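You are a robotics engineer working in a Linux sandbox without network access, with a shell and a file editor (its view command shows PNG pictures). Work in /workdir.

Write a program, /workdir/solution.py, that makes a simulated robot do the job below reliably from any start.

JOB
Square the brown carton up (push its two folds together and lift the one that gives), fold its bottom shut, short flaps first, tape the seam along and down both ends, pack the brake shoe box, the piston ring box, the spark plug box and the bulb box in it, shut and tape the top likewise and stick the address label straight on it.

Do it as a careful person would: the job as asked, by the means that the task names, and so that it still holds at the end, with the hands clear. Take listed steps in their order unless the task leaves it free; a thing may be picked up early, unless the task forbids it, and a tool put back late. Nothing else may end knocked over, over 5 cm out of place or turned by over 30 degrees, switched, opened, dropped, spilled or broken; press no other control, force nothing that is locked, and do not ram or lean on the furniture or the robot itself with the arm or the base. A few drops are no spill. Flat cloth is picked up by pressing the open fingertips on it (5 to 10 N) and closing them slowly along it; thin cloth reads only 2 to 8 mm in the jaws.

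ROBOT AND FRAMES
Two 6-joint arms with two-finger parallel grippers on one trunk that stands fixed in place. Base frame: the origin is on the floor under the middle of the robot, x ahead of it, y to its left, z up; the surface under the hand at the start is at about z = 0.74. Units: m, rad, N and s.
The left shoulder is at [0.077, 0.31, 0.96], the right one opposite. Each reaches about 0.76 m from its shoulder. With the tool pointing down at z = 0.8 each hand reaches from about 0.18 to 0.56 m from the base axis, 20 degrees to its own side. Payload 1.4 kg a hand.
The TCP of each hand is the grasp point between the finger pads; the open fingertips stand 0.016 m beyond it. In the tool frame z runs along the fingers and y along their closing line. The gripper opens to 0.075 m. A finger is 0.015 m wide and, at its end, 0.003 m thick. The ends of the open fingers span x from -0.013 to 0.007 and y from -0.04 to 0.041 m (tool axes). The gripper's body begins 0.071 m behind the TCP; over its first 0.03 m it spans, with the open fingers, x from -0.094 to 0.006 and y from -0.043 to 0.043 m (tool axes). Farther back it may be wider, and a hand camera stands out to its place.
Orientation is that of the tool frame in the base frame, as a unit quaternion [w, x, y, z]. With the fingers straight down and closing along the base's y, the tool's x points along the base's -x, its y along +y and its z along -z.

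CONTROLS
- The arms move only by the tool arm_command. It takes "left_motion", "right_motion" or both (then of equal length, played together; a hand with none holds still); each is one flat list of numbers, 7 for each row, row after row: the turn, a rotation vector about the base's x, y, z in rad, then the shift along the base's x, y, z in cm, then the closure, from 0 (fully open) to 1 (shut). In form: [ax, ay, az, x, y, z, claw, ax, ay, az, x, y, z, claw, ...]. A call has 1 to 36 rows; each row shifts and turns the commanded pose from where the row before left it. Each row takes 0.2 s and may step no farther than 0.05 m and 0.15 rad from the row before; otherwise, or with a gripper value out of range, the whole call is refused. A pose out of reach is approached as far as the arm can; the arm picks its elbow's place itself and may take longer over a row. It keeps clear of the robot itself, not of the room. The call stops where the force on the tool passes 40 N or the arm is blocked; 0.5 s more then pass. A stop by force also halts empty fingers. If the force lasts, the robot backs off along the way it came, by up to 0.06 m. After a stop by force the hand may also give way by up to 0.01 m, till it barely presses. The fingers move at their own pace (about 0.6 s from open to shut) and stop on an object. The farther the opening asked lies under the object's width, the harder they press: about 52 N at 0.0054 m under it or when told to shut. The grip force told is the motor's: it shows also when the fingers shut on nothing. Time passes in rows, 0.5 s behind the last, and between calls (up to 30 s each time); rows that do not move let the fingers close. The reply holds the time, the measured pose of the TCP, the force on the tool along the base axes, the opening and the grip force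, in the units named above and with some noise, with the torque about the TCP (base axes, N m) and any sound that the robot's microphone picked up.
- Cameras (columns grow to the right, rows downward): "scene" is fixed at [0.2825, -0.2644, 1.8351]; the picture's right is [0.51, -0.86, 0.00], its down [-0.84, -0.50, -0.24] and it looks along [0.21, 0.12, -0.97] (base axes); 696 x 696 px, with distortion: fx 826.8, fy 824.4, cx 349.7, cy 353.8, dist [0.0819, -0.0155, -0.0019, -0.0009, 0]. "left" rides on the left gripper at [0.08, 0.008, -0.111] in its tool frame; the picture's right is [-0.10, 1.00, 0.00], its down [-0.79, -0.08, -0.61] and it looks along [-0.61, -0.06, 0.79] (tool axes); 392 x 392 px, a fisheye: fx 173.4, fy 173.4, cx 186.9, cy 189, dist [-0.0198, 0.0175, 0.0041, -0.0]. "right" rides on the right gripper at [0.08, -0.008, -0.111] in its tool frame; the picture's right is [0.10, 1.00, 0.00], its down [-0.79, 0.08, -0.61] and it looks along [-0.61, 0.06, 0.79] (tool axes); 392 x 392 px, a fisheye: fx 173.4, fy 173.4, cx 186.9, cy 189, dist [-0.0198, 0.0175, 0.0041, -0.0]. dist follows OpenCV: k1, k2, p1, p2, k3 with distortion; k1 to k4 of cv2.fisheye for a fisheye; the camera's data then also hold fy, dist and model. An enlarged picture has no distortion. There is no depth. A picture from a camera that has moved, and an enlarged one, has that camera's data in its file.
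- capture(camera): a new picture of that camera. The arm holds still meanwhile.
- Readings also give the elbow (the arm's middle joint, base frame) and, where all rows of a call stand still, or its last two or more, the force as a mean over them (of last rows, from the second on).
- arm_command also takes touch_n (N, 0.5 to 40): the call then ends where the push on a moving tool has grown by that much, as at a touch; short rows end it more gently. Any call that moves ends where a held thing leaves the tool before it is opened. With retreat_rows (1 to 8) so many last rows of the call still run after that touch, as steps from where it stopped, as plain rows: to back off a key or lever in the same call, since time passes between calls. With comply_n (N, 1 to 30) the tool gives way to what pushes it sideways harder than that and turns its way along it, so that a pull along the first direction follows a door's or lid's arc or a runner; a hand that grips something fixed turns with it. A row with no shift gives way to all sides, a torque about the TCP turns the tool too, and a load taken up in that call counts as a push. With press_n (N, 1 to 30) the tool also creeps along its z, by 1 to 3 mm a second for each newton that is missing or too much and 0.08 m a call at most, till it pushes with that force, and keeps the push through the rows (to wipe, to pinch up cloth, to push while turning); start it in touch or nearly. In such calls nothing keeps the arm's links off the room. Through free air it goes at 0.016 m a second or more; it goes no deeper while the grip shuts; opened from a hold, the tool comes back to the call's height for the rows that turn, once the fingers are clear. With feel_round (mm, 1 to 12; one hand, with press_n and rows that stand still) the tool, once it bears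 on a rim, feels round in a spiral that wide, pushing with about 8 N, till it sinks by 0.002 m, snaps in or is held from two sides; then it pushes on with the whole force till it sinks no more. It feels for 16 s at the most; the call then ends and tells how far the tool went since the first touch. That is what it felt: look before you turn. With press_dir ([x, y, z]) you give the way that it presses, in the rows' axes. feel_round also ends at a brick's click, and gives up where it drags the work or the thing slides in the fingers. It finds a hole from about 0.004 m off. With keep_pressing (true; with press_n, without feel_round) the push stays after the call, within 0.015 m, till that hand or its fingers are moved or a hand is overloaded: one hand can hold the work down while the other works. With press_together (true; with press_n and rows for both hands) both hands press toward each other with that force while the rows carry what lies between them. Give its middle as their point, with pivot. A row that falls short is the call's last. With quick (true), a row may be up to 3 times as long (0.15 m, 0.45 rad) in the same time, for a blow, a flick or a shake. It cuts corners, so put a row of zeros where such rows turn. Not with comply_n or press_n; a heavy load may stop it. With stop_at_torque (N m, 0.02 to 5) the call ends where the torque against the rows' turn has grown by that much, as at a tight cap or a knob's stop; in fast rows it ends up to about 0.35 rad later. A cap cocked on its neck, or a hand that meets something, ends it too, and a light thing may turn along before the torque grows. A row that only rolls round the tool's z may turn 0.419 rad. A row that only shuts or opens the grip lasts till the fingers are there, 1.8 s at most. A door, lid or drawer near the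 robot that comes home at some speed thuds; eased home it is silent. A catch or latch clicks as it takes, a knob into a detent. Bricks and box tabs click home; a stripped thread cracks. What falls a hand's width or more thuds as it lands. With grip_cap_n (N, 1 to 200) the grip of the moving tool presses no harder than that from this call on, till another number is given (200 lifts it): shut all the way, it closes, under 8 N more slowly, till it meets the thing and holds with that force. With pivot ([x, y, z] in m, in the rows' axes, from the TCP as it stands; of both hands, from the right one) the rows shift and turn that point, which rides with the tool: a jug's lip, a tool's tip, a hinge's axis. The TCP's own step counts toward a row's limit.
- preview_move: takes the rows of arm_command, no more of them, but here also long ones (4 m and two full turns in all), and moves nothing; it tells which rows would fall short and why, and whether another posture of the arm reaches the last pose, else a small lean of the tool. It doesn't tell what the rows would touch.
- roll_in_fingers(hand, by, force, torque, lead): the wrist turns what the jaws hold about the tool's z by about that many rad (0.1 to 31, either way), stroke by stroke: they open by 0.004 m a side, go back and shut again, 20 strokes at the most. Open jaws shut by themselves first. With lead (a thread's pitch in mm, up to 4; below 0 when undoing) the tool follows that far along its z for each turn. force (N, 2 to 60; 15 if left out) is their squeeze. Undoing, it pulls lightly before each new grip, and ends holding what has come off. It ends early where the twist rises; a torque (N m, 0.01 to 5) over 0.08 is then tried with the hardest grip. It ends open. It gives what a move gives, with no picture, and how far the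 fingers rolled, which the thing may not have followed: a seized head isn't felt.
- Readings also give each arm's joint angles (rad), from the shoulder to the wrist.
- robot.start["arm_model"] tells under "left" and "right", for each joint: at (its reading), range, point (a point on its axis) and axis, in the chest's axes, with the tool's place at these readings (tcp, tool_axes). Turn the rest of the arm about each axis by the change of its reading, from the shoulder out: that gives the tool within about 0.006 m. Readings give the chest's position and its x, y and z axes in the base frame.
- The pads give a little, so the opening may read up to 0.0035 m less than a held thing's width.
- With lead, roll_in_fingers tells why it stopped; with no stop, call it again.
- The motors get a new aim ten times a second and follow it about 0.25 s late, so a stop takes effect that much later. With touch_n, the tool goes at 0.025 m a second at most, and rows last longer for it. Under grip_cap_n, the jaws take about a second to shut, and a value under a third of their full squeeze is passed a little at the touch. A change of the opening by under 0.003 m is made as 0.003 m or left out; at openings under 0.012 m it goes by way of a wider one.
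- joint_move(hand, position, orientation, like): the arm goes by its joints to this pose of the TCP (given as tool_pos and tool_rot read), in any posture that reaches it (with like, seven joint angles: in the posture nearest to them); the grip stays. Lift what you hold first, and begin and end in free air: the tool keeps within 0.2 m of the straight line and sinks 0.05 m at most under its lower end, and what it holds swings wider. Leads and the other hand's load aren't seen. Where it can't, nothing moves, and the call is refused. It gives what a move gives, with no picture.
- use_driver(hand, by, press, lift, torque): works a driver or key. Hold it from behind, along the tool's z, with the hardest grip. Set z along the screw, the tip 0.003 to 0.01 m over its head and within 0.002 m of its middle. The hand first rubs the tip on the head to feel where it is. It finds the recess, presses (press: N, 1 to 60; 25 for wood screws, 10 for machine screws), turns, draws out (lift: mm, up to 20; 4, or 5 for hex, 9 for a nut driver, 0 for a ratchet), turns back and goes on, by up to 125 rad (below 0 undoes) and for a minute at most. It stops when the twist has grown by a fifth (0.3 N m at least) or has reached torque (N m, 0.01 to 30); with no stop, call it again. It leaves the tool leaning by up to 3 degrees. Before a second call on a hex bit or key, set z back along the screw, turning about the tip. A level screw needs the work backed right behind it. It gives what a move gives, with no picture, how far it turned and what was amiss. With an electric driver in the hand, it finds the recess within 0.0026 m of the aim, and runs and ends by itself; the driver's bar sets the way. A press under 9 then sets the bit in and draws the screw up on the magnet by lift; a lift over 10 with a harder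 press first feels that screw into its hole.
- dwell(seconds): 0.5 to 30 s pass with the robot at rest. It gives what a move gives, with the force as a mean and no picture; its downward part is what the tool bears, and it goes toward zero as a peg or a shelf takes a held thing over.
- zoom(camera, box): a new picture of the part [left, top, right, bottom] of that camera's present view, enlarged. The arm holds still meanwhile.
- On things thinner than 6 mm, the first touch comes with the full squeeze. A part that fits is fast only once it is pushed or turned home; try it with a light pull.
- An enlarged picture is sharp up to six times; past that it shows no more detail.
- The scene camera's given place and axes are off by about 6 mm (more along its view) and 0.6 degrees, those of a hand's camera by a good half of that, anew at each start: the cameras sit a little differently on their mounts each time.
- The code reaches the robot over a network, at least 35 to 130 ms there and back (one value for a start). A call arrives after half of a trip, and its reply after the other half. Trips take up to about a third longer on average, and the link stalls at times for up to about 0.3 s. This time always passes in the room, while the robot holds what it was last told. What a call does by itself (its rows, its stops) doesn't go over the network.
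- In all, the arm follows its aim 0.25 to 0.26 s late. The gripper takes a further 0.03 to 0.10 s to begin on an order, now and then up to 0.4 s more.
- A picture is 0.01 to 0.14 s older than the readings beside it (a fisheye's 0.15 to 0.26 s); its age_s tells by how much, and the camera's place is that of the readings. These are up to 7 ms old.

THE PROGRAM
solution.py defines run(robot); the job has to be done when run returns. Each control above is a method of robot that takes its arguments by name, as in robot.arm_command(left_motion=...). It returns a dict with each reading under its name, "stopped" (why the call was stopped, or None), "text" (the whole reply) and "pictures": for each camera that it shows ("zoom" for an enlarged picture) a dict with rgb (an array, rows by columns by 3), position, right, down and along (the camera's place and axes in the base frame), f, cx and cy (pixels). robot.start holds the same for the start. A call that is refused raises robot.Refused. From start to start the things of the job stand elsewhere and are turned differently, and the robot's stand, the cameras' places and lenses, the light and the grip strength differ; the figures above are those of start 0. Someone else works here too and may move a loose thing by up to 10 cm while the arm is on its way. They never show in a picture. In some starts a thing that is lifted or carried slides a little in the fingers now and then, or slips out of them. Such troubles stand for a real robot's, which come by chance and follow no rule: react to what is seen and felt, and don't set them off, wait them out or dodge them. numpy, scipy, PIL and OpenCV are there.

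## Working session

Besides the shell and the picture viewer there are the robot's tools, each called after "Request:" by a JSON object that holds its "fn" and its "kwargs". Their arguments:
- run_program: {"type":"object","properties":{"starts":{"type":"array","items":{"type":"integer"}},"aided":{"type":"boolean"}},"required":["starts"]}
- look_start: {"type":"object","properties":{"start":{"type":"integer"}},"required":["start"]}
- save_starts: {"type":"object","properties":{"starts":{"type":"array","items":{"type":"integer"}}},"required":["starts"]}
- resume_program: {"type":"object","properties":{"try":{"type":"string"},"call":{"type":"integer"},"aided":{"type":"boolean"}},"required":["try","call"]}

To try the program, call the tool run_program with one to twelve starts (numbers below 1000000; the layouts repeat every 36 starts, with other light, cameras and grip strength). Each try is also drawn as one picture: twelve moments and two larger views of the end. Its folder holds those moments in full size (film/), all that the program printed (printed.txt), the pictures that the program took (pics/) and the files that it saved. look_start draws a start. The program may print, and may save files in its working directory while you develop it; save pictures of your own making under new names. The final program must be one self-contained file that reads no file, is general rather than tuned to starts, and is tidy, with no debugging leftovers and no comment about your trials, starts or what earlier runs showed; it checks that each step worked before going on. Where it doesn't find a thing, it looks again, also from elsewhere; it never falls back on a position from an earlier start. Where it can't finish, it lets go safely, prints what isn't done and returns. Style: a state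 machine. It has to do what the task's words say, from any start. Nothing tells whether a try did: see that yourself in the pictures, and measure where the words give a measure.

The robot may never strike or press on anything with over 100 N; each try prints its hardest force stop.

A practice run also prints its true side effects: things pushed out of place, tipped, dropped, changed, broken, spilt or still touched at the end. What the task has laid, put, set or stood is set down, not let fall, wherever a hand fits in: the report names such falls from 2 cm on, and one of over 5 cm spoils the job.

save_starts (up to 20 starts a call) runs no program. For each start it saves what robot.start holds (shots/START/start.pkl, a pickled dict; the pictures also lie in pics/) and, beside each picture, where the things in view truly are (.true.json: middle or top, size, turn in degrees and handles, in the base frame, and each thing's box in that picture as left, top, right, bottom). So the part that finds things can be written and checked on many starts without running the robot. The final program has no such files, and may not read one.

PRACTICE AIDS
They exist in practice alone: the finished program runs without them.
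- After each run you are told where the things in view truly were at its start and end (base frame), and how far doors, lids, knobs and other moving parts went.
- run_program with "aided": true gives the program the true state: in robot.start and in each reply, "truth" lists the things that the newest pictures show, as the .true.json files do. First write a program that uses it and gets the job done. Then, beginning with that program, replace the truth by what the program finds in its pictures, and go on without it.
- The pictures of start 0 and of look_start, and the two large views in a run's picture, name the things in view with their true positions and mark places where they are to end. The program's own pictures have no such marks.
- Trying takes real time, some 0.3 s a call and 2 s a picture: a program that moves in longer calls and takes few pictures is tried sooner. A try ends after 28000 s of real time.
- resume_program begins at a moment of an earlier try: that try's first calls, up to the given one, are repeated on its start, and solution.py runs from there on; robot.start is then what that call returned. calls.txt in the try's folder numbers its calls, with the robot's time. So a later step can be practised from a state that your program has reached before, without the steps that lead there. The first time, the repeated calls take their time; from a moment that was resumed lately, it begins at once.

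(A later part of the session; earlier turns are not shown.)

```bash
cd /workdir && sed -n 1,420p job.py
```

```text
from eye import *

# --------------------------------------------------------------------------
# The job
# --------------------------------------------------------------------------
CREASE_SETS = 8               # seconds for which a crease is held bent
SQUARE_ENOUGH = 14            # degrees
LABEL_DROOP = 15              # degrees by which it hangs below the line of the fingers
PACKING_TILTS = (20, 28)
ROOM = 0.1                    # the carton needs the table up to this y
SPRUNG_OPEN = {'left': 85, 'right': 85, 'near': 52, 'far': 52}      # flaps that were folded and let go
SIDE_STEPS = vec(0, -14, 14, -28, 28, -42, 42) / 1000
SQUEEZE_LEANS = ((33, 25), (40, 20), (33, 30))
LOOKOUTS = {'left': ((0.3, 0.33, 0.95, 0, 20), (0.36, 0.14, 1.08, -30, 30), (0.48, 0.28, 0.98, 0, 45)),
            'right': ((0.35, -0.55, 0.92, -30, 20), (0.33, -0.42, 1.06, 0, 25), (0.46, -0.6, 0.97, -30, 40),
                      (0.36, -0.16, 1.08, 30, 30))}
MOST_SETBACKS = 7             # in one state
MOST_STEPS = 90               # in all
WEIGHTS = {'brake shoe box': 2.5, 'piston ring box': 0.5, 'spark plug box': 0.5, 'bulb box': 0.3}


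class Job:
    """A state machine: each state is a method that does one step, checks it and names the next state."""

    def __init__(self, arms, eye):
        self.arms, self.eye = arms, eye
        self.left, self.right = self.hands = arms.hands
        self.state = 'calibrate'
        self.things = {}              # what stands on the table beside the carton, by name
        self.carton = None
        self.view = None              # the last picture of it
        self.guesses = []             # other states in which the last step may have left it
        self.held = None              # the hand, what it holds, where that was and how it is held
        self.gun_home = None
        self.packed = {}
        self.setbacks = 0             # in the present state
        self.strokes = 0              # of tape, two to a seam
        self.aside = 0.0              # how far beside the seam the roller has to be aimed

    def run(self):
        for _ in range(MOST_STEPS):
            try:
                if self.setbacks and self.carton:
                    self.look()
                self.state, self.setbacks = getattr(self, self.state)(), 0
            except (Trouble, self.arms.robot.Refused) as trouble:
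                print('%s: %s' % (self.state, trouble))
                self.setbacks += 1
                self.let_go()
            if not self.state:
                return
            if self.setbacks > MOST_SETBACKS:
                break
        self.let_go()
        print('Not done: the step "%s" and those after it.' % self.state)

    def let_go(self):
        """Stops pressing, puts back what is held and takes the hands out of the way."""
        for _ in range(3):
            with suppress(Trouble, self.arms.robot.Refused):
                for hand in self.hands:
                    self.withdraw(hand)
                    self.arms.anchor(hand)
                if self.held:
                    self.put_back(*self.held)
                self.park()
                return

    def withdraw(self, hand):
        holding = self.held and self.held[0] is hand and (hand.width > 0.012 or self.held[1] == 'label')
        if self.held and self.held[0] is hand and not holding:
            self.released(hand)
        hand.trim = 0 * hand.trim
        here = Aim(hand.point(), hand.R, hand.aim.grip if holding else min(hand.aim.grip, closure(hand.width + 0.012)))
        self.arms.go(hand, here, hold=2)
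        ways = [here.by(np.outer((0.3, 0.6, 1), 0.06 * unit(way))) for way in (Z, -hand.R[:, 2], Z - hand.R[:, 2], Z + hand.side * Y)]
        best = max(ways, key=lambda way: scores(hand, way.point - way.R @ TIP, np.array([way.R] * 3), self.obstacles(), hand.width).sum())
        self.arms.go(hand, best.but(point=best.point[-1]), speed=0.05)

    def released(self, hand):
        self.held, hand.load, hand.carried = None, (0.0, ZERO), NOTHING

    def put_back(self, hand, name, there, way):
        if name == 'gun':
            return self.lay_gun(there, way)
        if name == 'label':
            return self.return_label(there, way)
        aim = way.at(there.centre, way.yaw, there.centre[2] - there.size[2] / 2)
        self.arms.travel(hand, aim.by(0.06 * Z, grip=SHUT), self.obstacles())
        self.set_down(hand, name, way, aim)
        self.things[name] = there
        self.arms.shift(hand, 0.07 * Z)

    # ---- shared ----------------------------------------------------------
    def others(self, *but):
        return [block for name, block in self.things.items() if name not in but]

    def obstacles(self, *but):
        return self.others(*but) + (self.carton.blocks() if self.carton else [])

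    def park(self, *hands):
        for hand in hands or self.hands:
            rests = resting(hand)
            rest = min(rests, key=lambda aim: self.eye.hiding(hand, aim) + 0.015 * rests.index(aim))
            if norm(hand.point() - rest.point) > 0.03:
                self.arms.travel(hand, rest, self.obstacles())

    def seek(self, name, find, view=None):
        """Looks for a thing from above; where it does not show, the hands look for it from nearer by."""
        found = find(view or self.eye.view())
        for hand in (self.right,) if name == 'tape gun' else self.hands:
            for x, y, z, azimuth, tilt in LOOKOUTS[hand.name]:
                aim = Aim(vec(x, y, z), tool(azimuth, tilt), OPEN)
                if not found and hand.gaps(hand.angles(aim), self.obstacles(), 0.075) > 0.02:
                    self.arms.travel(hand, aim, self.obstacles())
                    found = find(self.eye.view(hand))
            if not found or name != 'tape gun':
                self.park(hand)
        if not found:
            raise Trouble('the %s is nowhere to be seen' % name)
        return found

    def locate(self, names):
        """Finds these items, and the feeder, anew."""
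        view = self.eye.view()
        label = self.eye.label(view) or self.things['label']
        self.things.update(label=label, feeder=feeder(label))
        for name in names:
            self.things[name] = self.seek(name, lambda view: self.eye.item(view, name, self.carton), view)

    def glance(self):
        """Where the carton is, with the hands left where they are."""
        self.view = self.eye.view(around=self.carton.c * (1, 1, 0) + 0.85 * Z)
        return self.eye.carton(self.view, self.carton, *self.guesses)

    def look(self):
        """Parks the hands and looks at the carton."""
        self.park()
        self.carton = self.glance() or self.seek(
            'carton', lambda view: self.eye.carton_anywhere(view, self.carton, *self.guesses))
        self.guesses = []
        return self.carton

    def approach(self, aims_for):
        """Brings the hands to their aims beside the carton, and again if it has been moved meanwhile."""
        for _ in range(3):
            before = self.carton
            for hand, aim in zip(self.hands, aims_for(before)):
                if aim is not None:
                    self.arms.travel(hand, aim.but(push=ZERO), self.obstacles())
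            now = self.glance()
            if now and norm(now.c - before.c) < 0.015 and abs(now.yaw - before.yaw) < 5:
                return before
            self.carton = now or before
            self.look()
        raise Trouble('the carton does not stay in its place')

    def take_flap(self, hand, aim):
        self.arms.go(hand, aim, speed=0.08)
        self.arms.grip(hand, SHUT, grip_cap_n=200)
        if not 0.001 < hand.width < 0.007:
            raise Trouble('the flap is not in the hand')

    def fetch(self):
        """Draws the open carton back to its place by a flap, if it has got away from there."""
        xy, yaw = self.work_pose(self.carton.rim < UPSIDE_DOWN)
        for _ in range(4):
            box = self.carton
            if norm(box.c[:2] - xy) < 0.04 and abs(wrap(yaw - box.yaw)) < 9:
                return
            hand, aims, there = towing(self.hands, box, xy, wrap(yaw - box.yaw), self.others())
            self.arms.travel(hand, aims[0].by(-0.05 * aims[0].R[:, 2]), self.obstacles())
            self.arms.learn(hand)
            self.take_flap(hand, aims[0])
            self.guesses = [there]
            self.arms.go(hand, *(aim.but(grip=SHUT, push=0.5 * Z) for aim in aims), aims[-1].but(grip=SHUT), speed=0.05, rate=15)
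            self.carton, self.guesses = there, [box]
            self.arms.grip(hand, aims[-1].grip)
            self.arms.shift(hand, -0.06 * hand.aim.R[:, 2])
            hand.trim = 0 * hand.trim
            self.look()

    def spot(self, x, y):
        """A place near this one where the carton can turn clear of the table's edge and the label."""
        def cost(xy):
            gap = min(self.things[name].distance(vec(*xy, self.things[name].centre[2])) for name in ('label', 'feeder'))
            return norm(xy - (x, y)) + 3 * max(0, 0.18 - gap)

        least = min(max(self.eye.edges[0] + 0.1, x - 0.025), x)
        return min((vec(u, v) for u in np.linspace(least, x, 4) for v in np.linspace(y - 0.05, y, 6)), key=cost)

    def work_pose(self, upright):
        x = np.clip(self.eye.edges[0] + 0.105, 0.385, 0.45)
        y = np.interp(x, (0.41, 0.45), (-0.075, -0.04) if upright else (-0.11, -0.06))
        return self.spot(x, y), 19 if upright else np.interp(x, (0.41, 0.45), (15, 18))

    # ---- items -----------------------------------------------------------
    def pick(self, hand, name, choose):
        """Takes an item with the grasp that choose gives for it."""
        for _ in range(3):
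            item = self.things[name]
            grasp = choose(item)
            self.arms.travel(hand, grasp.pick.by(0.055 * Z), self.obstacles())
            self.arms.settle(hand)
            self.things[name] = self.eye.item_again(self.eye.view(hand), name, item)
            if not self.things[name]:
                del self.things[name]
                raise Trouble('the %s is gone from its place' % name)
            shift = self.things[name].centre - item.centre
            if norm(shift) < 0.02 and abs(wrap(bearing(self.things[name].R[:, 0]) - bearing(item.R[:, 0]), 180)) < 10:
                break
        else:
            raise Trouble('the %s does not stay in its place' % name)
        self.arms.go(hand, grasp.pick.by(shift + 0.03 * Z), grasp.pick.by(shift), speed=0.06)
        self.arms.settle(hand)
        self.arms.grip(hand, SHUT, grip_cap_n=25)
        hand.trim = 0 * hand.trim
        self.check_held(hand, name, grasp.width)
        self.held = hand, name, self.things.pop(name), grasp
        hand.load, hand.carried = (WEIGHTS[name], ZERO), grasp.balls()
        self.arms.shift(hand, 0.07 * Z)
        self.check_held(hand, name, grasp.width)
        return grasp

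    def check_held(self, hand, name, width):
        if abs(hand.width - width) > 0.009:
            raise Trouble('the %s is not in the %s hand' % (name, hand.name))

    def set_down(self, hand, name, grasp, aim):
        """Lowers the held item until it stands, and lets go of it."""
        self.check_held(hand, name, grasp.width)
        self.arms.go(hand, aim.by(0.012 * Z, grip=SHUT), speed=0.08)
        self.arms.learn(hand)
        self.arms.go(hand, aim.but(grip=SHUT, push=-(2 + hand.load[0]) * Z), speed=0.03, hold=1)
        height = hand.point(ZERO)[2] - aim.point[2]
        self.released(hand)
        self.arms.go(hand, aim.by(height * Z, grip=closure(grasp.width + 0.009)), hold=3)
        hand.trim = 0 * hand.trim
        return height

    def room_round(self, item, blocks):
        """How far an item lies, seen from above, from the blocks, within the table's edges and beyond the carton's room."""
        rim = (item.centre + (np.array(list(product((-0.5, 0, 0.5), (-0.5, 0.5), (0,)))) * item.size) @ item.R.T) * (1, 1, 0)
        return (min((block.distance(rim + block.centre[2] * Z).min() for block in blocks), default=1),
                min(rim[:, 0].min() - self.eye.edges[0], self.eye.edges[1] - 0.01 - rim[:, 1].max()), rim[:, 1].min() - ROOM)

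    def shelf(self, hand, name, item):
        """The best grasp of an item, with a free place where the hand can put it for the left hand to take."""
        blocks, (near, left) = self.others(name), self.eye.edges
        flat = self.carton.blocks()
        rows = np.arange(0.13, left - 0.03, 0.0125) if hand is self.left else np.arange(-0.15, 0.1, 0.025)
        places = [(vec(x, y, TABLE), blocks + flat) for x in np.arange(near + 0.045, 0.58, 0.02) for y in rows]
        if hand is self.right and self.carton.angle < FLAT:
            places += [(self.carton.c + k * self.carton.a + 2 * CARD * Z, blocks) for k in (0.07, 0.02)]
        options = []
        for (point, near_by), swing in product(places, (0, 20, -20, 40, -40)):
            way = point - self.left.base
            there = lying(point, bearing(way) + swing, item.size, point[2])
            gap, margin, beyond = self.room_round(there, near_by)
            if gap > 0.012 and margin > 0 and (hand is self.right or beyond > 0.008):
                options.append((abs(norm(way[:2]) - 0.36) + abs(swing) / 400 + 3 * max(0, 0.04 - gap)
                                + 4 * max(0, 0.02 - margin) - 0.4 * point[1], there))
        options = [there for _, there in sorted(options, key=lambda pair: pair[0])]
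        if hand is self.right:
            options = [there for there in options if norm(there.centre - hand.base) < 0.55]
            options = (there for there in options if grasps(self.left, there, blocks + flat, (10, 25)))
        else:
            names = [name] + [other for other in ITEMS if other != name and self.ready(other, self.things)]
            options = (there for there in options[:200] if all(self.ready(other, {**self.things, name: there}) for other in names))
        options = list(islice(options, 25))
        best = (-np.inf, None, None)
        for merit, grasp in grasps(hand, item, blocks, (0, 9, 18, 27, 36, 44, 50, 54), SKEWS, (0, 12, -12), (0, -0.3, -0.44))[:30]:
            if merit < best[0]:
                break
            for rank, (there, half) in enumerate(product(options, (0, 180))):
                aim = grasp.at(there.centre, bearing(there.R[:, 0]) + half, there.centre[2] - item.size[2] / 2)
                if merit - rank / 200 > best[0] and ease(hand, [aim, aim.by(0.07 * Z)], blocks) > 0.4:
                    best = merit - rank / 200, grasp, (aim, there)
        return best

    def packing_grasps(self, name, things):
        gone = list(ITEMS)[:list(ITEMS).index(name) + 1]
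        return grasps(self.left, things[name], [block for other, block in things.items() if other not in gone], PACKING_TILTS)

    def ready(self, name, things):
        """Whether an item lies out of the carton's way, and so that the left hand can take it when its turn comes."""
        item = things.get(name)
        return (item is not None and self.room_round(item, [])[2] > 0
                and any(merit > 0.2 for merit, _ in self.packing_grasps(name, things)))

    def nudge(self, name):
        """Draws an item that the jaws cannot get at to where it has more room, with the fingertips on its top."""
        item, blocks, ways = self.things[name], self.obstacles(name), []
        top = item.centre + item.size[2] / 2 * Z
        for hand, way, far, tilt in product(self.hands, range(0, 360, 20), (0.05, 0.1), (15, 35, 55)):
            shifts = np.outer((0, 0.5, 1), far * heading(way))
            _, (midway, *_), (gap, margin, _) = (self.room_round(item.moved(item.centre + shift), blocks) for shift in shifts)
            aims = [Aim(top + shift, tool(bearing(top - hand.base), tilt), SHUT, -6 * Z) for shift in shifts]
            ways.append((min(ease(hand, aims, blocks), 0.4) + 15 * (min(gap, 0.04) + min(midway, 0) + 3 * min(margin, 0))
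                         - 3 * abs(norm((aims[-1].point - self.left.base)[:2]) - 0.38) - tilt / 500, hand, aims))
        _, hand, (first, _, last) = max(ways, key=lambda way: way[0])
        self.park(hand.other)
        self.arms.travel(hand, first.by(0.05 * Z, push=ZERO), self.obstacles())
        self.arms.settle(hand)
        self.arms.go(hand, first.but(push=ZERO), first, last.but(push=last.push + 3 * unit(last.point - first.point)), last,
                     last.but(push=ZERO), last.by(0.06 * Z, push=ZERO), speed=0.05)
        hand.trim = 0 * hand.trim

    def shelve(self, name):
        """Moves an item to the left, or to between the hands first if only the right hand reaches it."""
        first = self.things[name]
        plans = {hand: self.shelf(hand, name, first) for hand in self.hands
                 if hand is self.left or first.centre[1] < 0.15 and isinstance(self.carton, Tube)}
        hand = max(plans, key=lambda hand: plans[hand][0] - 0.6 * (hand is self.right))

        if plans[hand][1] is None:
            return self.nudge(name)

        def choose(item):
            if item is not first:
                plans[hand] = self.shelf(hand, name, item)
            if plans[hand][1] is None:
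                raise Trouble('the %s is out of reach' % name)
            return plans[hand][1]

        self.park(hand.other)
        grasp = self.pick(hand, name, choose)
        aim, there = plans[hand][2]
        self.arms.travel(hand, aim.by(0.06 * Z, grip=SHUT), self.obstacles())
        self.set_down(hand, name, grasp, aim)
        self.things[name] = there
        self.arms.shift(hand, 0.07 * Z)

    # ---- the gun ---------------------------------------------------------
    def lift_gun(self, grip):
        hand = self.right
        for _ in range(3):
            planned = on_handle(self.things['gun'], grip)
            if planned.R[2, 2] > -0.5 or ease(hand, [planned]) < 0.15:
                return False
            self.arms.travel(hand, planned.by(0.06 * Z), self.obstacles())
            self.arms.settle(hand)
            self.things['gun'] = self.eye.gun(self.eye.view(hand)) or self.seek('tape gun', self.eye.gun)
            aim = on_handle(self.things['gun'], grip)
            if norm(aim.point - planned.point) < 0.02 and norm(rotvec(aim.R @ planned.R.T)) < 0.35:
                break
        else:
            raise Trouble('the tape gun does not stay in its place')
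        self.arms.go(hand, aim.by(0.04 * Z), aim, speed=0.06)
        self.arms.settle(hand)
        self.arms.grip(hand, SHUT, grip_cap_n=200)
        hand.trim = 0 * hand.trim
        self.check_held(hand, 'tape gun', np.mean(HANDLE_SECTION))
        self.gun_home = self.gun_home or self.things['gun']
        self.held = hand, 'gun', self.things.pop('gun'), grip
        hand.load = 3.5, grip.T @ (0.03 * X - HANDLE)
        hand.carried = np.array([[*(grip.T @ (centre - HANDLE)), radius] for centre, radius in GUN_BALLS])
        self.arms.shift(hand, 0.06 * Z)
        self.check_held(hand, 'tape gun', np.mean(HANDLE_SECTION))
        return True

    def lay_gun(self, gun, grip):
        hand, aim = self.right, on_handle(gun, grip).but(grip=SHUT)
        self.arms.travel(hand, aim.by(0.05 * Z), self.obstacles())
        self.arms.settle(hand)
        self.arms.go(hand, aim, speed=0.04)
        self.released(hand)
        self.arms.go(hand, aim, hold=1)
        self.arms.grip(hand, closure(0.06))
        hand.trim = 0 * hand.trim
        self.things['gun'] = gun
        self.arms.shift(hand, -0.07 * frame(gun.R[:, 0], aim.R[:, 2])[:, 0])

    def take_gun(self):
        """The grip for taping can be had only where the gun lies hub up and turned to the left."""
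        for _ in range(5):
            if 'gun' not in self.things:
                self.things['gun'] = self.seek('tape gun', self.eye.gun)
            if self.lift_gun(TAPE_GRIP):
                return
            self.carry_gun(GUN_REST)
        raise Trouble('the tape gun cannot be taken for taping')

    def carry_gun(self, there):
        """Lays the gun down elsewhere. If it has fallen on to an edge or its wrong side, it gets a quarter turn instead."""
        def merit(way):
            grip, goal = way
            aims = [on_handle(place, grip).by(up * Z) for place in (gun, goal) for up in (0, 0.06)]
            return min(ease(self.right, aims, self.carton.blocks() + reel(gun) * (roll != 0)), 0.7)

        gun = self.things['gun']
        roll = roll_of(gun)
        goals = [gun_at((x, y), yaw, GUN_LET_GO[roll]) for x, y, yaw in
                 product((0.43, 0.48), (-0.5, -0.55), range(0, 360, 20))] if roll else [there]
        grip, goal = max(product([rot(X, -roll) @ grip for grip in CARRY_GRIPS], goals), key=merit)
        if not self.lift_gun(grip):
            raise Trouble('the tape gun is out of reach')
        self.lay_gun(goal, grip)
        if roll:
            self.park(self.right)
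            self.things['gun'] = self.seek('tape gun', self.eye.gun)

    # ---- the label -------------------------------------------------------
    def label_way(self, label):
        """The best way to hold the label for both peeling and laying: its merit, the pitch and the grip."""
        self.things.update(label=label, feeder=feeder(label))
        box, ways = self.carton, []
        blocks, under_lid = self.others('label', 'feeder') + box.blocks(), Block(box.c - 0.055 * Z, (SHORT, LONG, 0.1), box.R)
        for pitch, skew, flip in product((10, 15, 20, 25, 30), range(-20, 21, 10), (1, -1)):
            grip = label_grip(skew, flip)
            merit = min(ease(self.left, peeling(label, pitch, grip), blocks),
                        ease(self.left, lay_label(label_place(box), grip), [under_lid]), 0.5)
            ways.append((merit - (pitch + abs(skew)) / 150, pitch, grip))
        return max(ways, key=lambda way: way[0])

    def take_label(self):
        """Peels the label off its feeder; tells where it lay and how it is held."""
        arms, hand = self.arms, self.left
        now = self.seek('label', self.eye.label)
        if self.label_way(now)[0] < 0.28:
```

```bash
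cd /workdir && sed -n 420,700p job.py
```

```text
        if self.label_way(now)[0] < 0.28:
            self.turn_to(vec(self.carton.c[0], -0.19), 10)
        for _ in range(3):
            label = now
            _, pitch, grip = self.label_way(label)
            before, pinch, *lifts = peeling(label, pitch, grip)
            arms.travel(hand, before, self.obstacles())
            arms.settle(hand)
            now = self.eye.label_near(self.eye.view(around=label.centre), label) or self.seek('label', self.eye.label)
            if norm(now.centre - label.centre) < 0.008:
                break
        else:
            raise Trouble('the label does not stay in its place')
        arms.go(hand, pinch, speed=0.04)
        arms.settle(hand)
        hand.trim = 0 * hand.trim
        arms.grip(hand, SHUT, grip_cap_n=200)
        self.held = hand, 'label', self.things.pop('label'), (pitch, grip)
        arms.go(hand, *lifts, speed=0.04)
        hand.carried = np.array([[*(TIP + grip.T @ (ahead, 0, -ahead / 4)), 0.04] for ahead in (0.03, 0.07)])
        return label, grip

    def return_label(self, label, way):
        before, pinch, *lifts = peeling(label, *way)
        self.arms.travel(self.left, lifts[-1], self.obstacles(), speed=0.15)
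        self.arms.go(self.left, *lifts[::-1], pinch.but(grip=SHUT), speed=0.04)
        self.released(self.left)
        self.things['label'] = label
        self.arms.grip(self.left, pinch.grip)
        self.arms.go(self.left, before, speed=0.04)

    # ---- states ----------------------------------------------------------
    def calibrate(self):
        """Each hand looks at the things from many postures; that shows where its fingers truly are."""
        self.things = {'all that lies about': Block((0.8, 0, TABLE), (1.2, 2, 0.17))}
        self.park()
        before, views = self.eye.overview(self.eye.view()), []
        if 'leaflet' in before:
            self.things['leaflet'] = before.pop('leaflet')
        if len(before) < 2:
            raise Trouble('too few things are in view')
        middle = vec(*np.mean([place_of(thing)[:2] for thing in before.values()], axis=0), TABLE)
        for hand in self.hands:
            for aim in postures(hand, middle - (hand is self.right) * 0.08 * Y, self.others(), self.setbacks):
                self.arms.travel(hand, aim, self.others())
                views.append(self.eye.view(hand))
            self.park(hand)
        views.append(self.eye.view())
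        after = self.eye.overview(views[-1])
        self.eye.calibrate(views, {name: after[name] for name in before if name in after
                                   and norm((place_of(after[name]) - place_of(before[name]))[:2]) < 0.003})
        return 'survey'

    def survey(self):
        view = self.eye.view()
        found = self.eye.overview(view)
        self.carton = found.pop('carton', None) or self.seek('carton', lambda view: self.eye.carton_anywhere(view, Tube(ZERO, 0, 2)))
        found['label'] = found.get('label') or self.seek('label', self.eye.label, view)
        self.things = {**found, 'feeder': feeder(found['label'])}
        self.things['gun'] = self.seek('tape gun', self.eye.gun, view)
        return 'clear'

    def clear(self):
        """Makes room for the carton, and brings each item to where it can be taken for packing."""
        for _ in range(12):
            self.park()
            self.locate(ITEMS)
            amiss = [name for name in ITEMS if not self.ready(name, self.things)]
            if not amiss:
                return 'stand' if abs(self.carton.angle - 90) <= SQUARE_ENOUGH else 'square'
            self.shelve(min(amiss, key=lambda name: norm(self.things[name].centre - self.left.base)))
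        raise Trouble('the items cannot be put in order')

    def bring_near(self):
        """Drags the flat carton to where both hands get at its folds with ease."""
        def merit(tube):
            aims = zip(beside_folds(tube, SQUEEZE_LEANS[0]), squeeze(tube, tube.angle, 0, SQUEEZE_LEANS[0]), squeeze(tube, 60, 0, (58, 0)))
            return min(ease(hand, [*its, its[1].by(0.025 * hand.side * tube.a)], self.others()) for hand, its in zip(self.hands, aims))

        def way(tube):
            return [dragging(hand, [tube.moved(tube.c + k * (goal.c - tube.c), tube.yaw + k * (goal.yaw - tube.yaw))
                                    for k in np.linspace(0, 1, 4)], self.others()) for hand in self.hands]

        for _ in range(3):
            goal = max((self.carton.moved((max(x, self.eye.edges[0] + 0.08), y), -3)
                        for x, y in product((0.37, 0.4, 0.43), (-0.19, -0.16, -0.13, -0.1))),
                       key=lambda tube: merit(tube) - 0.8 * norm(tube.c - vec(0.42, -0.17, TABLE)))
            if self.carton.angle > 8 or self.carton.c[0] > 0.335 and merit(self.carton) > min(0.95, merit(goal) - 0.1):
                return
            paths = way(self.approach(lambda tube: [aims[0].by(0.04 * Z) for aims in way(tube)]))
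            self.arms.move(*([aims[0].but(push=ZERO), aims[0]] for aims in paths), speed=0.05)
            self.guesses = [goal]
            self.arms.move(*([aim.but(push=aim.push + 3 * unit(aim.point - last.point)) for last, aim in zip(aims, aims[1:])]
                             for aims in paths), speed=0.06)
            self.arms.move(*([aims[-1], aims[-1].but(push=ZERO), aims[-1].by(0.05 * Z, push=ZERO)] for aims in paths))
            self.look()

    def open_up(self, tube, leans):
        """Pushes the right fold against a fingertip at the left one and lifts it; tells whether the carton has opened."""
        arms, first = self.arms, max(6, tube.angle)

        def press(*steps, **options):
            pairs = [squeeze(tube, angle, force, leans) for angle, force in steps]
            arms.move(*map(list, zip(*pairs)), **{'speed': 0.04, **options})
            return norm(self.left.point() - self.right.point())

        left, right = squeeze(tube, tube.angle, 0, leans)
        arms.move(left.by(0.015 * Z, push=ZERO), right.by(0.015 * Z - 0.022 * tube.a, push=ZERO))
        arms.settle(*self.hands)
        arms.move(left, right.by(-0.022 * tube.a), speed=0.03, hold=1)
        arms.go(self.right, right.but(push=right.push + 5 * tube.a), speed=0.025)
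        press((tube.angle, 9), speed=0.025, hold=1)
        if tube.angle > 25:
            return True
        before = press((first, 9), hold=1)
        press((first, 15), hold=2)
        press((first, 23), hold=2)
        press((first + 16, 18), speed=0.02)
        if before - press((first + 28, 10), hold=1) > 0.009 and norm(self.left.point() - left.point) < 0.018:
            return True
        press((first + 20, 8), (tube.angle, 6), (tube.angle, 0))
        arms.move(left.by(0.02 * Z, push=ZERO), right.by(0.02 * Z - 0.02 * tube.a, push=ZERO), speed=0.05)
        return False

    def square(self):
        """Opens the carton between two fingertips, carries it to its place and bends it on till it stays open."""
        if abs(self.look().angle - 90) <= SQUARE_ENOUGH:
            return 'stand'
        self.bring_near()
        arms, leans = self.arms, SQUEEZE_LEANS[self.setbacks % len(SQUEEZE_LEANS)]
        goal = Tube((np.clip(self.eye.edges[0] + 0.12, 0.44, 0.47), -0.2), 0, 70)
        tube = self.approach(lambda tube: beside_folds(tube, leans))
        tube = tube.moved(tube.c + 0.005 * tube.a, tube.yaw)
        if not self.open_up(tube, leans):
            raise Trouble('the carton does not open')
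        left, right = squeeze(tube, 60, 8, (58, 0))
        left_end, right_end = squeeze(goal, 60, 8, (58, 0))
        self.guesses = [Tube(tube.c, tube.yaw, 50), goal, Tube(goal.c, 0, 10), Tube(goal.c, 0, 120)]
        arms.move(left, right, speed=0.06, rate=20)
        arms.move([aim.by(0.012 * Z, push=aim.push * (1, 1, 0) + 2 * Z) for aim in (left, left_end)] + [left_end],
                  [right.by(0.012 * Z), right_end.by(0.012 * Z), right_end], speed=0.06, rate=20)

        arms.go(self.right, *(bend(goal, angle, 2.5, down) for angle, down in ((75, 2), (90, 3), (105, 4), (115, 5))),
                speed=0.06, rate=25)
        arms.go(self.right, bend(goal, 115, 1, 6))
        arms.go(self.left, left_end.by(0.01 * goal.a + 0.005 * Z, push=ZERO), left_end.by(0.16 * goal.a + 0.1 * Z, push=ZERO))
        arms.go(self.right, bend(goal, 135, 1, 8), speed=0.04)
        arms.wait(CREASE_SETS)
        arms.go(self.right, *(bend(goal, angle, 0, down) for angle, down in ((130, 3), (115, 2), (100, 1), (82, 0))),
                speed=0.05, rate=25)
        arms.shift(self.right, 0.08 * Z - 0.03 * goal.a)
        self.carton, self.guesses = Tube(goal.c + 0.01 * goal.a, 0, 90), []
        if abs(self.look().angle - 90) > SQUARE_ENOUGH:
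            raise Trouble('the carton does not stay square')
        return 'clear'

    def roll(self, tube, box, far_end):
        """Stands a lying carton up by its near upper flap."""
        arms, hand = self.arms, self.left

        def before(tube, way):
            return roll_up(tube, box, far_end, *way)[0].by(-0.06 * tube.f, grip=closure(0.04))

        def merit(way):
            aims = [before(tube, way)] + roll_up(tube, box, far_end, *way)
            apart = hand.apart(np.array([hand.angles(aim) for aim in aims]), self.right.q).min()
            return min(ease(hand, aims), apart / 0.06 - 0.7, 0.6) - 3 * way[1] - abs(way[0] - 40) / 200

        arms.travel(self.right, resting(self.right)[2], self.obstacles())
        way, self.guesses = max(product((30, 40, 50, 60), (0, 0.03, 0.05)), key=merit), [box]
        tube = self.approach(lambda tube: (before(tube, way), None))
        aims = roll_up(tube, box, far_end, *way)
        self.take_flap(hand, aims[0].but(grip=closure(0.04)))
        arms.go(hand, *aims[1:], speed=0.08, rate=25)
        self.carton, self.guesses = box, [tube]
        if norm(hand.point(ZERO) - aims[-1].point) > 0.018:
            arms.go(hand, aims[-1].by(0.045 * Z), aims[-1], speed=0.06)
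        arms.grip(hand, closure(0.03))
        arms.shift(hand, 0.02 * Z - 0.05 * hand.aim.R[:, 2])
        if not isinstance(self.look(), Box):
            raise Trouble('the carton has fallen back')

    def stand(self):
        if isinstance(self.carton, Tube):
            if abs(self.carton.angle - 90) > SQUARE_ENOUGH:
                return 'square'
            self.roll(self.carton, Box(*self.work_pose(False), UPSIDE_DOWN), WALL / 2 + FLAP)
        return 'short_flaps'

    def short_flaps(self):
        """Both hands fold the short flaps in at once, so that their pushes cancel."""
        arms = self.arms

        def both(box, angle, off=0.0, up=0.0):
            return [fold_short(box, hand.name, angle).by(off * hand.side * box.a + up * Z) for hand in self.hands]

        self.fetch()
        first = min(self.carton.angle['left'], self.carton.angle['right'], 60)
        box = self.approach(lambda box: both(box, first, 0.03, 0.04))
        arms.move(*(aim.but(push=ZERO) for aim in both(box, first, 0.015)))
        arms.learn(*self.hands)
        arms.move(*(aim.but(push=ZERO) for aim in both(box, first)), speed=0.04)
        for angle in (15, 30, 50, 70, 90, 108) + ((122,) if not self.packed else ()):
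            if angle > first:
                arms.move(*both(box, angle), speed=0.05)
                arms.learn(*self.hands)
        arms.wait(CREASE_SETS)
        for hand in self.hands:
            hand.trim = 0 * hand.trim
        arms.move(*([fold_short(box, hand.name, angle).by(up * Z, push=ZERO) for angle, up in ((95, 0), (70, 0.015), (60, 0.07))]
                    for hand in self.hands), speed=0.08)
        box.angle.update(left=70, right=70)
        box = self.look()
        if min(box.angle['left'], box.angle['right']) < 45:
            raise Trouble('a short flap has sprung back')
        return 'long_flaps'

    def fold_near(self):
        """The right hand keeps the short flaps down till the near flap covers them, and then takes that flap over."""
        arms, left, right = self.arms, self.left, self.right
        bare = self.carton.angle['near'] < 35

        def before(box):
            aim = pinch(box, 'near', box.angle['near'])
            return aim.by(-0.06 * aim.R[:, 2])

        def rolled(angle):
            return pinch(box, 'near', angle).but(grip=SHUT, push=-3 * Z, twist=0.6 * spring('near', angle) * box.a)

        box = self.approach(lambda box: (before(box), bar(box).by(0.07 * Z) if bare else None))
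        self.take_flap(left, pinch(box, 'near', box.angle['near']))
        if bare:
            arms.go(right, bar(box).but(push=-2 * Z), speed=0.04)
            arms.go(left, *(rolled(angle) for angle in (15, 35, 55) if angle > box.angle['near']), rate=25)
            arms.go(right, right.aim.by(0.08 * Z, push=ZERO))
        box.angle.update(near=72, left=90, right=90)
        arms.go(left, rolled(72), rate=25)
        arms.travel(right, shove_near(box, 72).by(0.04 * Z, push=ZERO), self.obstacles())
        arms.go(right, shove_near(box, 72), speed=0.04)
        arms.go(left, left.aim.by(0.004 * Z, push=ZERO, twist=ZERO, grip=closure(0.016)), hold=2)
        arms.shift(left, -0.07 * left.aim.R[:, 2])
        arms.go(right, shove_near(box, 90).but(push=-18 * Z), speed=0.04)
        if right.point()[2] > box.rim + 0.016:
            raise Trouble('the near flap does not go down')
        box.angle.update(near=90)

    def fold_far(self):
        """The left hand draws the far flap down, while the right one keeps the carton from following."""
        arms, left, right, box = self.arms, self.left, self.right, self.carton
        press, landed = right.aim, right.point()
        beyond = hook_far(box, min(box.angle['far'], 0)).by(0.035 * box.f, push=ZERO)
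        arms.travel(left, beyond.by(0.05 * Z), self.obstacles(), beyond)
        for angle in (12, 22, 32, 45, 60, 75):
            hook = hook_far(box, angle)
            hook.push = hook.push * (angle > box.angle['far'])
            press = press.by(0.6 * (landed - right.point()) * (1, 1, 0))
            arms.move(hook, press.but(push=press.push - hook.push * (1, 1, 0)), speed=0.05)
            left.trim = left.trim * (0.4 if angle > 40 else 1)
            arms.learn(left, gain=0.6)
        left.trim = 0 * left.trim
        box.angle.update(far=90)
        arms.move(hold_seam(box), press.but(point=landed), speed=0.04)
        astray = abs((left.point() - box.c - right.point() + landed) @ box.f)
        arms.go(right, right.aim.by(0.05 * Z, push=ZERO))
        if astray > 0.028 or left.point()[2] > box.rim + 0.016:
            raise Trouble('the left hand does not hold both long flaps down')

    def long_flaps(self):
        if self.carton.angle['near'] > 70:
            self.carton.angle = {side: min(angle, SPRUNG_OPEN[side]) for side, angle in self.carton.angle.items()}
            self.look()
        self.fetch()
        self.fold_near()
        self.fold_far()
        self.park(self.right)
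        return 'tape'

    def roll_along(self, path, push):
        """Presses the roller on and rolls it; tells how often the tape ripped, and how early the roller touched."""
        arms, hand, hold = self.arms, self.right, self.left.aim
        away, first = -unit(push), path[0]
```

```bash
cd /workdir && sed -n 700,950p job.py
```

```text
        away, first = -unit(push), path[0]
        arms.go(hand, first.by(0.035 * away), first.by(0.022 * away), speed=0.08)
        arms.learn(hand)
        before = arms.rips
        arms.go(hand, first.by(-0.02 * away), speed=0.04)
        early = (hand.point(first.at) - first.point) @ away
        for aim in path:
            arms.move(hold.but(push=hold.push - push * (0.55, 0.55, 0)), aim.by(early * away, push=push), speed=0.04)
            if arms.rips == before and norm(aim.point - first.point) > 0.06:
                break
        arms.move(hold, [hand.aim.but(push=ZERO), hand.aim.by(0.035 * away, push=ZERO)], speed=0.08)
        print('  rips',arms.rips-before,'early %.3f'%early,gs(arms) if 'red tape gun' in arms.T else '')
        self.check_held(hand, 'tape gun', np.mean(HANDLE_SECTION))
        return arms.rips - before, early

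    def lay_tape(self, path, push, enough):
        """Tape comes off the roll only on the seam, so the roller tries further aside till it is heard all the way."""
        def beside(aside):
            return [aim.by(aside * self.carton.f) for aim in path]

        for aside in self.aside + SIDE_STEPS:
            rips, early = self.roll_along(beside(aside), push)
            if rips:
                break
        else:
            raise Trouble('the tape does not take')
        self.aside = aside
        for nudged in (aside + 0.006, aside - 0.006):
            if rips < enough:
                rips, early = self.roll_along(beside(nudged), push)
                self.aside = nudged if rips >= enough else aside
        return early

    def stroke(self):
        """Tapes up the right end, and along the seam to past its middle."""
        arms, hand, box = self.arms, self.right, self.carton
        wall = -OUTSIDE[1] / 2 - ROLLER_RADIUS
        arms.travel(hand, roller(box, wall - 0.04, -0.066, -60), self.obstacles())
        wall -= self.lay_tape([roller(box, wall, height, -60).by(0.002 * box.f) for height in np.linspace(-0.066, 0, 8)],
                              7 * box.a, 3)
        arms.go(hand, roller(box, wall - 0.025, 0.045, -50), speed=0.08, rate=25)
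        self.lay_tape([roller(box, wall + along, ROLLER_RADIUS, -40).by(-0.005 * box.f) for along in np.linspace(0.03, 0.165, 8)],
                      -7 * Z, 5)
        arms.go(hand, roller(box, 0.022, 0.064, -40), roller(box, -0.19, 0.064, -40))

    def tape(self):
        """One stroke of the gun, while the left hand holds the lid."""
        arms, left = self.arms, self.left
        if left.aim.push[2] == 0:
            if max(self.eye.taped(self.view, self.carton)) < 0.4:
                return 'long_flaps'
            hold = hold_seam(self.approach(lambda box: (hold_seam(box).by(0.03 * Z), None)))
            arms.go(left, hold.but(push=ZERO), hold, speed=0.08)
        hold = left.aim
        self.carton = self.glance() or self.carton
        self.take_gun()
        self.stroke()
        self.lay_gun(GUN_REST, TAPE_GRIP)
        arms.go(left, hold.but(push=ZERO), hold.by(0.05 * Z, push=ZERO))
        box = self.look()
        here, beyond = self.eye.taped(self.view, box) > 0.85
        if not here:
            raise Trouble('the tape is not on the seam')
        self.strokes += 1
        return 'turn' if not beyond else 'gun_back' if self.packed else 'tip'

    def gun_back(self):
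        for _ in range(5):
            gun = self.things['gun'] = self.seek('tape gun', self.eye.gun)
            if norm(gun.centre - self.gun_home.centre) < 0.025 and norm(rotvec(gun.R @ self.gun_home.R.T)) < 0.2:
                return 'label'
            self.carry_gun(self.gun_home)
            self.park(self.right)
        raise Trouble('the tape gun is not back in its place')

    def turn_to(self, xy, yaw):
        """Turns and shifts the shut carton between the hands."""
        arms = self.arms
        for _ in range(6):
            turn = wrap(yaw - self.carton.yaw + 60) - 60
            if abs(turn) < 5 and norm(self.carton.c[:2] - xy) < 0.018:
                self.carton = self.carton.moved(self.carton.c, wrap(self.carton.yaw, 180))
                return
            plan = []

            def beside(aim, height):
                return aim.by(height * Z - 0.025 * unit(aim.push), push=ZERO)

            def above(box):
                plan[:] = turning(self.hands, box, xy, wrap(yaw - box.yaw + 60) - 60, self.others())
                if plan[0] < -0.1:
                    raise Trouble('the corners of the carton are out of reach')
                return beside(plan[1][0], 0.045), beside(plan[2][0], 0.045)

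            self.approach(above)
            _, left, right, there = plan
            arms.move(beside(left[0], 0), beside(right[0], 0), speed=0.08)
            arms.move(left[0], right[0], speed=0.04)
            self.guesses = [there]
            arms.move(left[1:], right[1:], speed=0.07, rate=25, hold=1)
            self.carton, self.guesses = there, [self.carton]
            arms.move(*([beside(aims[-1], 0), beside(aims[-1], 0.045)] for aims in (left, right)), speed=0.08)
            self.look()
        raise Trouble('the carton does not turn')

    def tipping_spot(self):
        x = np.clip(self.eye.edges[0] + 0.1, 0.41, 0.45)
        return self.spot(x, np.interp(x, (0.42, 0.45), (-0.11, -0.09)))

    def turn(self):
        """Brings the other end of the seam to the right."""
        xy, yaw = self.work_pose(True) if self.packed else (self.tipping_spot(), 5)
        self.turn_to(xy, 180 + yaw)
        return 'tape'

    def tip(self):
        """Tips the carton forward on to a long wall, its open end toward the robot."""
        arms = self.arms
        if isinstance(self.carton, Tube):
            return 'right_up'
        self.turn_to(self.tipping_spot(), 5)
        forward = min(0.065, 0.48 - self.carton.c[0])

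        def beside(box, out, up):
            return [tipping(hand, box, forward)[0].by(out * hand.side * box.a - 0.02 * box.f + up * Z) for hand in self.hands]

        box = self.approach(lambda box: beside(box, 0.04, 0.02))
        arms.move(*beside(box, 0.02, 0))
        arms.learn(*self.hands)
        paths = {hand: tipping(hand, box, forward) for hand in self.hands}
        arms.move(*(aims[0].by(0.012 * hand.side * box.a) for hand, aims in paths.items()), speed=0.04)
        held = [[aim.by(0.002 * hand.side * box.a, push=0.3 * Z - 5 * hand.side * box.a) for aim in aims]
                for hand, aims in paths.items()]
        arms.move(*(aims[0] for aims in held), speed=0.03)
        self.guesses = [Tube(box.c + forward * box.f, box.yaw, 90, shut=True)]
        arms.move(*(aims[1:] for aims in held), speed=0.05, rate=25)
        self.carton, self.guesses = self.guesses[0], [box]
        arms.move(*([aims[-1], aims[-1].by(0.025 * hand.side * box.a + 0.02 * Z)] for hand, aims in paths.items()), speed=0.05)
        for hand in self.hands:
            hand.trim = 0 * hand.trim
        if not isinstance(self.look(), Tube):
            raise Trouble('the carton has not tipped')
        return 'right_up'

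    def right_up(self):
        if isinstance(self.carton, Tube):
            self.roll(self.carton, Box(*self.work_pose(True), UPRIGHT), OUTSIDE[2] / 2)
        return 'pack'

    def pack(self):
        """Two items side by side, and the light ones on top of them."""
        hand, names = self.left, [name for name in ITEMS if name not in self.packed]
        if not names:
            return 'short_flaps'
        name = names[0]
        self.look()
        self.fetch()
        box = self.carton
        if name not in self.things and self.eye.inside(self.view, name, box):
            self.packed[name] = 0, 0, TABLE
            return 'pack'
        self.locate(names)

        def choose(item):
            rated = self.packing_grasps(name, {**self.things, name: item})
            if not rated:
                raise Trouble('the %s cannot be taken as it lies' % name)
            return max(rated, key=lambda pair: pair[0] + 3 * min(0.3, room(pair[1])[0])
                       + 0.4 * min(0.7, ease(hand, [pair[1].pick, pair[1].pick.by(0.06 * Z)], box.blocks())))[1]

        def room(grasp):
            return max((ease(hand, entry(grasp, self.carton, along, 0, TABLE + 2 * CARD), self.carton.blocks()), along)
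                       for along in (-0.01, -0.02, -0.03, -0.04, -0.05))

        if not self.packing_grasps(name, self.things):
            self.shelve(name)
            return 'pack'
        grasp = self.pick(hand, name, choose)
        box = self.carton = self.glance() or self.carton
        along = room(grasp)[1]
        row = -0.037 if len(self.packed) % 2 == 0 else 0.037
        below = [place for place in self.packed.values() if place[0] == row]
        along, under = below[0][1:] if below else (along, TABLE + 2 * CARD)
        over, *down, aim = entry(grasp, box, along, row, under)
        self.arms.travel(hand, over, self.obstacles(), speed=0.15)
        self.check_held(hand, name, grasp.width)
        self.arms.learn(hand)
        self.arms.go(hand, *down, speed=0.08)
        height = self.set_down(hand, name, grasp, aim)
        self.packed[name] = row, along, under + height + grasp.size[2]
        self.arms.go(hand, *(step.but(grip=hand.aim.grip) for step in down[::-1] + [over]), speed=0.1)
        return 'pack'

    def label(self):
        """The left hand lays the label on the lid, and lets go of it once the right hand has pressed it on."""
        arms, left, right = self.arms, self.left, self.right
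        self.look()
        home, grip = self.take_label()
        hover = lay_label(label_place(self.carton), grip)[0]
        arms.travel(left, hover.by(0.035 * Z), self.obstacles(), speed=0.15)
        arms.go(left, hover, speed=0.04)
        arms.settle(left)
        self.carton = self.glance() or self.carton
        way = left.R @ grip.T @ rot(Y, LABEL_DROOP)
        hanging = Block(left.point() + (LABEL_FREE - LABEL[0] / 2) * way[:, 0], LABEL, way)
        seen = self.eye.label_near(self.view, hanging)
        print('  hanging',seen and mm(seen.centre-hanging.centre),seen and '%.0f'%(place_of(seen)[2]-place_of(hanging)[2]))
        if not seen and self.eye.label_near(self.eye.view(around=home.centre), home):
            self.released(left)
            raise Trouble('the label is still on its feeder')
        place, seen = label_place(self.carton), seen or hanging
        back = rot(Z, place_of(hanging)[2] - place_of(seen)[2])
        aims = [aim.but(point=place.centre + back @ (aim.point - place.centre + hanging.centre - seen.centre), R=back @ aim.R)
                for aim in lay_label(place, grip)]
        arms.go(left, *aims[:2], speed=0.04)
        arms.learn(left)
        self.released(left)
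        self.things['label'], self.state = place, 'smooth'
        arms.go(left, *aims[2:], speed=0.04, hold=1)
        arms.travel(right, dab(place, 0.04).by(0.03 * Z), self.obstacles())
        arms.go(right, *dabbing(place, 0.04), dab(place, 0.04).by(0.012 * Z), *dabbing(place, 0.01), speed=0.06, hold=2)
        left.trim = 0 * left.trim
        arms.go(left, aims[-1].by(0.003 * Z, grip=closure(0.009)), hold=3)
        arms.go(left, left.aim.by(-0.035 * place.R[:, 0]), left.aim.by(-0.07 * place.R[:, 0] + 0.04 * Z), speed=0.04)
        arms.go(right, right.aim.by(0.03 * Z, push=ZERO))
        return 'smooth'

    def smooth(self):
        """Strokes the label from its middle outward while the left hand holds the carton."""
        arms, place = self.arms, label_place(self.carton)
        hold = hold_corner(self.carton)
        arms.travel(self.left, hold.by(0.03 * Z, push=ZERO), self.obstacles())
        arms.go(self.left, hold.but(push=ZERO), hold, speed=0.08)
        arms.travel(self.right, dab(place, 0).by(0.02 * Z), self.obstacles())
        arms.go(self.right, *dabbing(place, -0.038), dab(place, -0.038).by(0.012 * Z), speed=0.06)
        for across, end in product((0, 0.025, -0.025), (-0.048, 0.048)):
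            push = np.sign(end) * 3 * place.R[:, 0] - 6 * Z
            arms.go(self.right, *dabbing(place, -end / 5, across), dab(place, end, across, push), dab(place, end, across, -5 * Z),
                    dab(place, end, across).by(0.012 * Z), speed=0.06)
        arms.move(*([hand.aim.but(push=ZERO), hand.aim.by(0.05 * Z, push=ZERO)] for hand in self.hands))
        place = label_place(self.look())
        seen = self.eye.label_near(self.view, place)
        if not seen or abs(wrap(place_of(seen)[2] - place_of(place)[2], 90)) > 8:
            print('Not done: the label is not straight on the carton.')
        return None


def run(robot):
    arms = Arms(robot)
    Job(arms, Eye(arms)).run()
```

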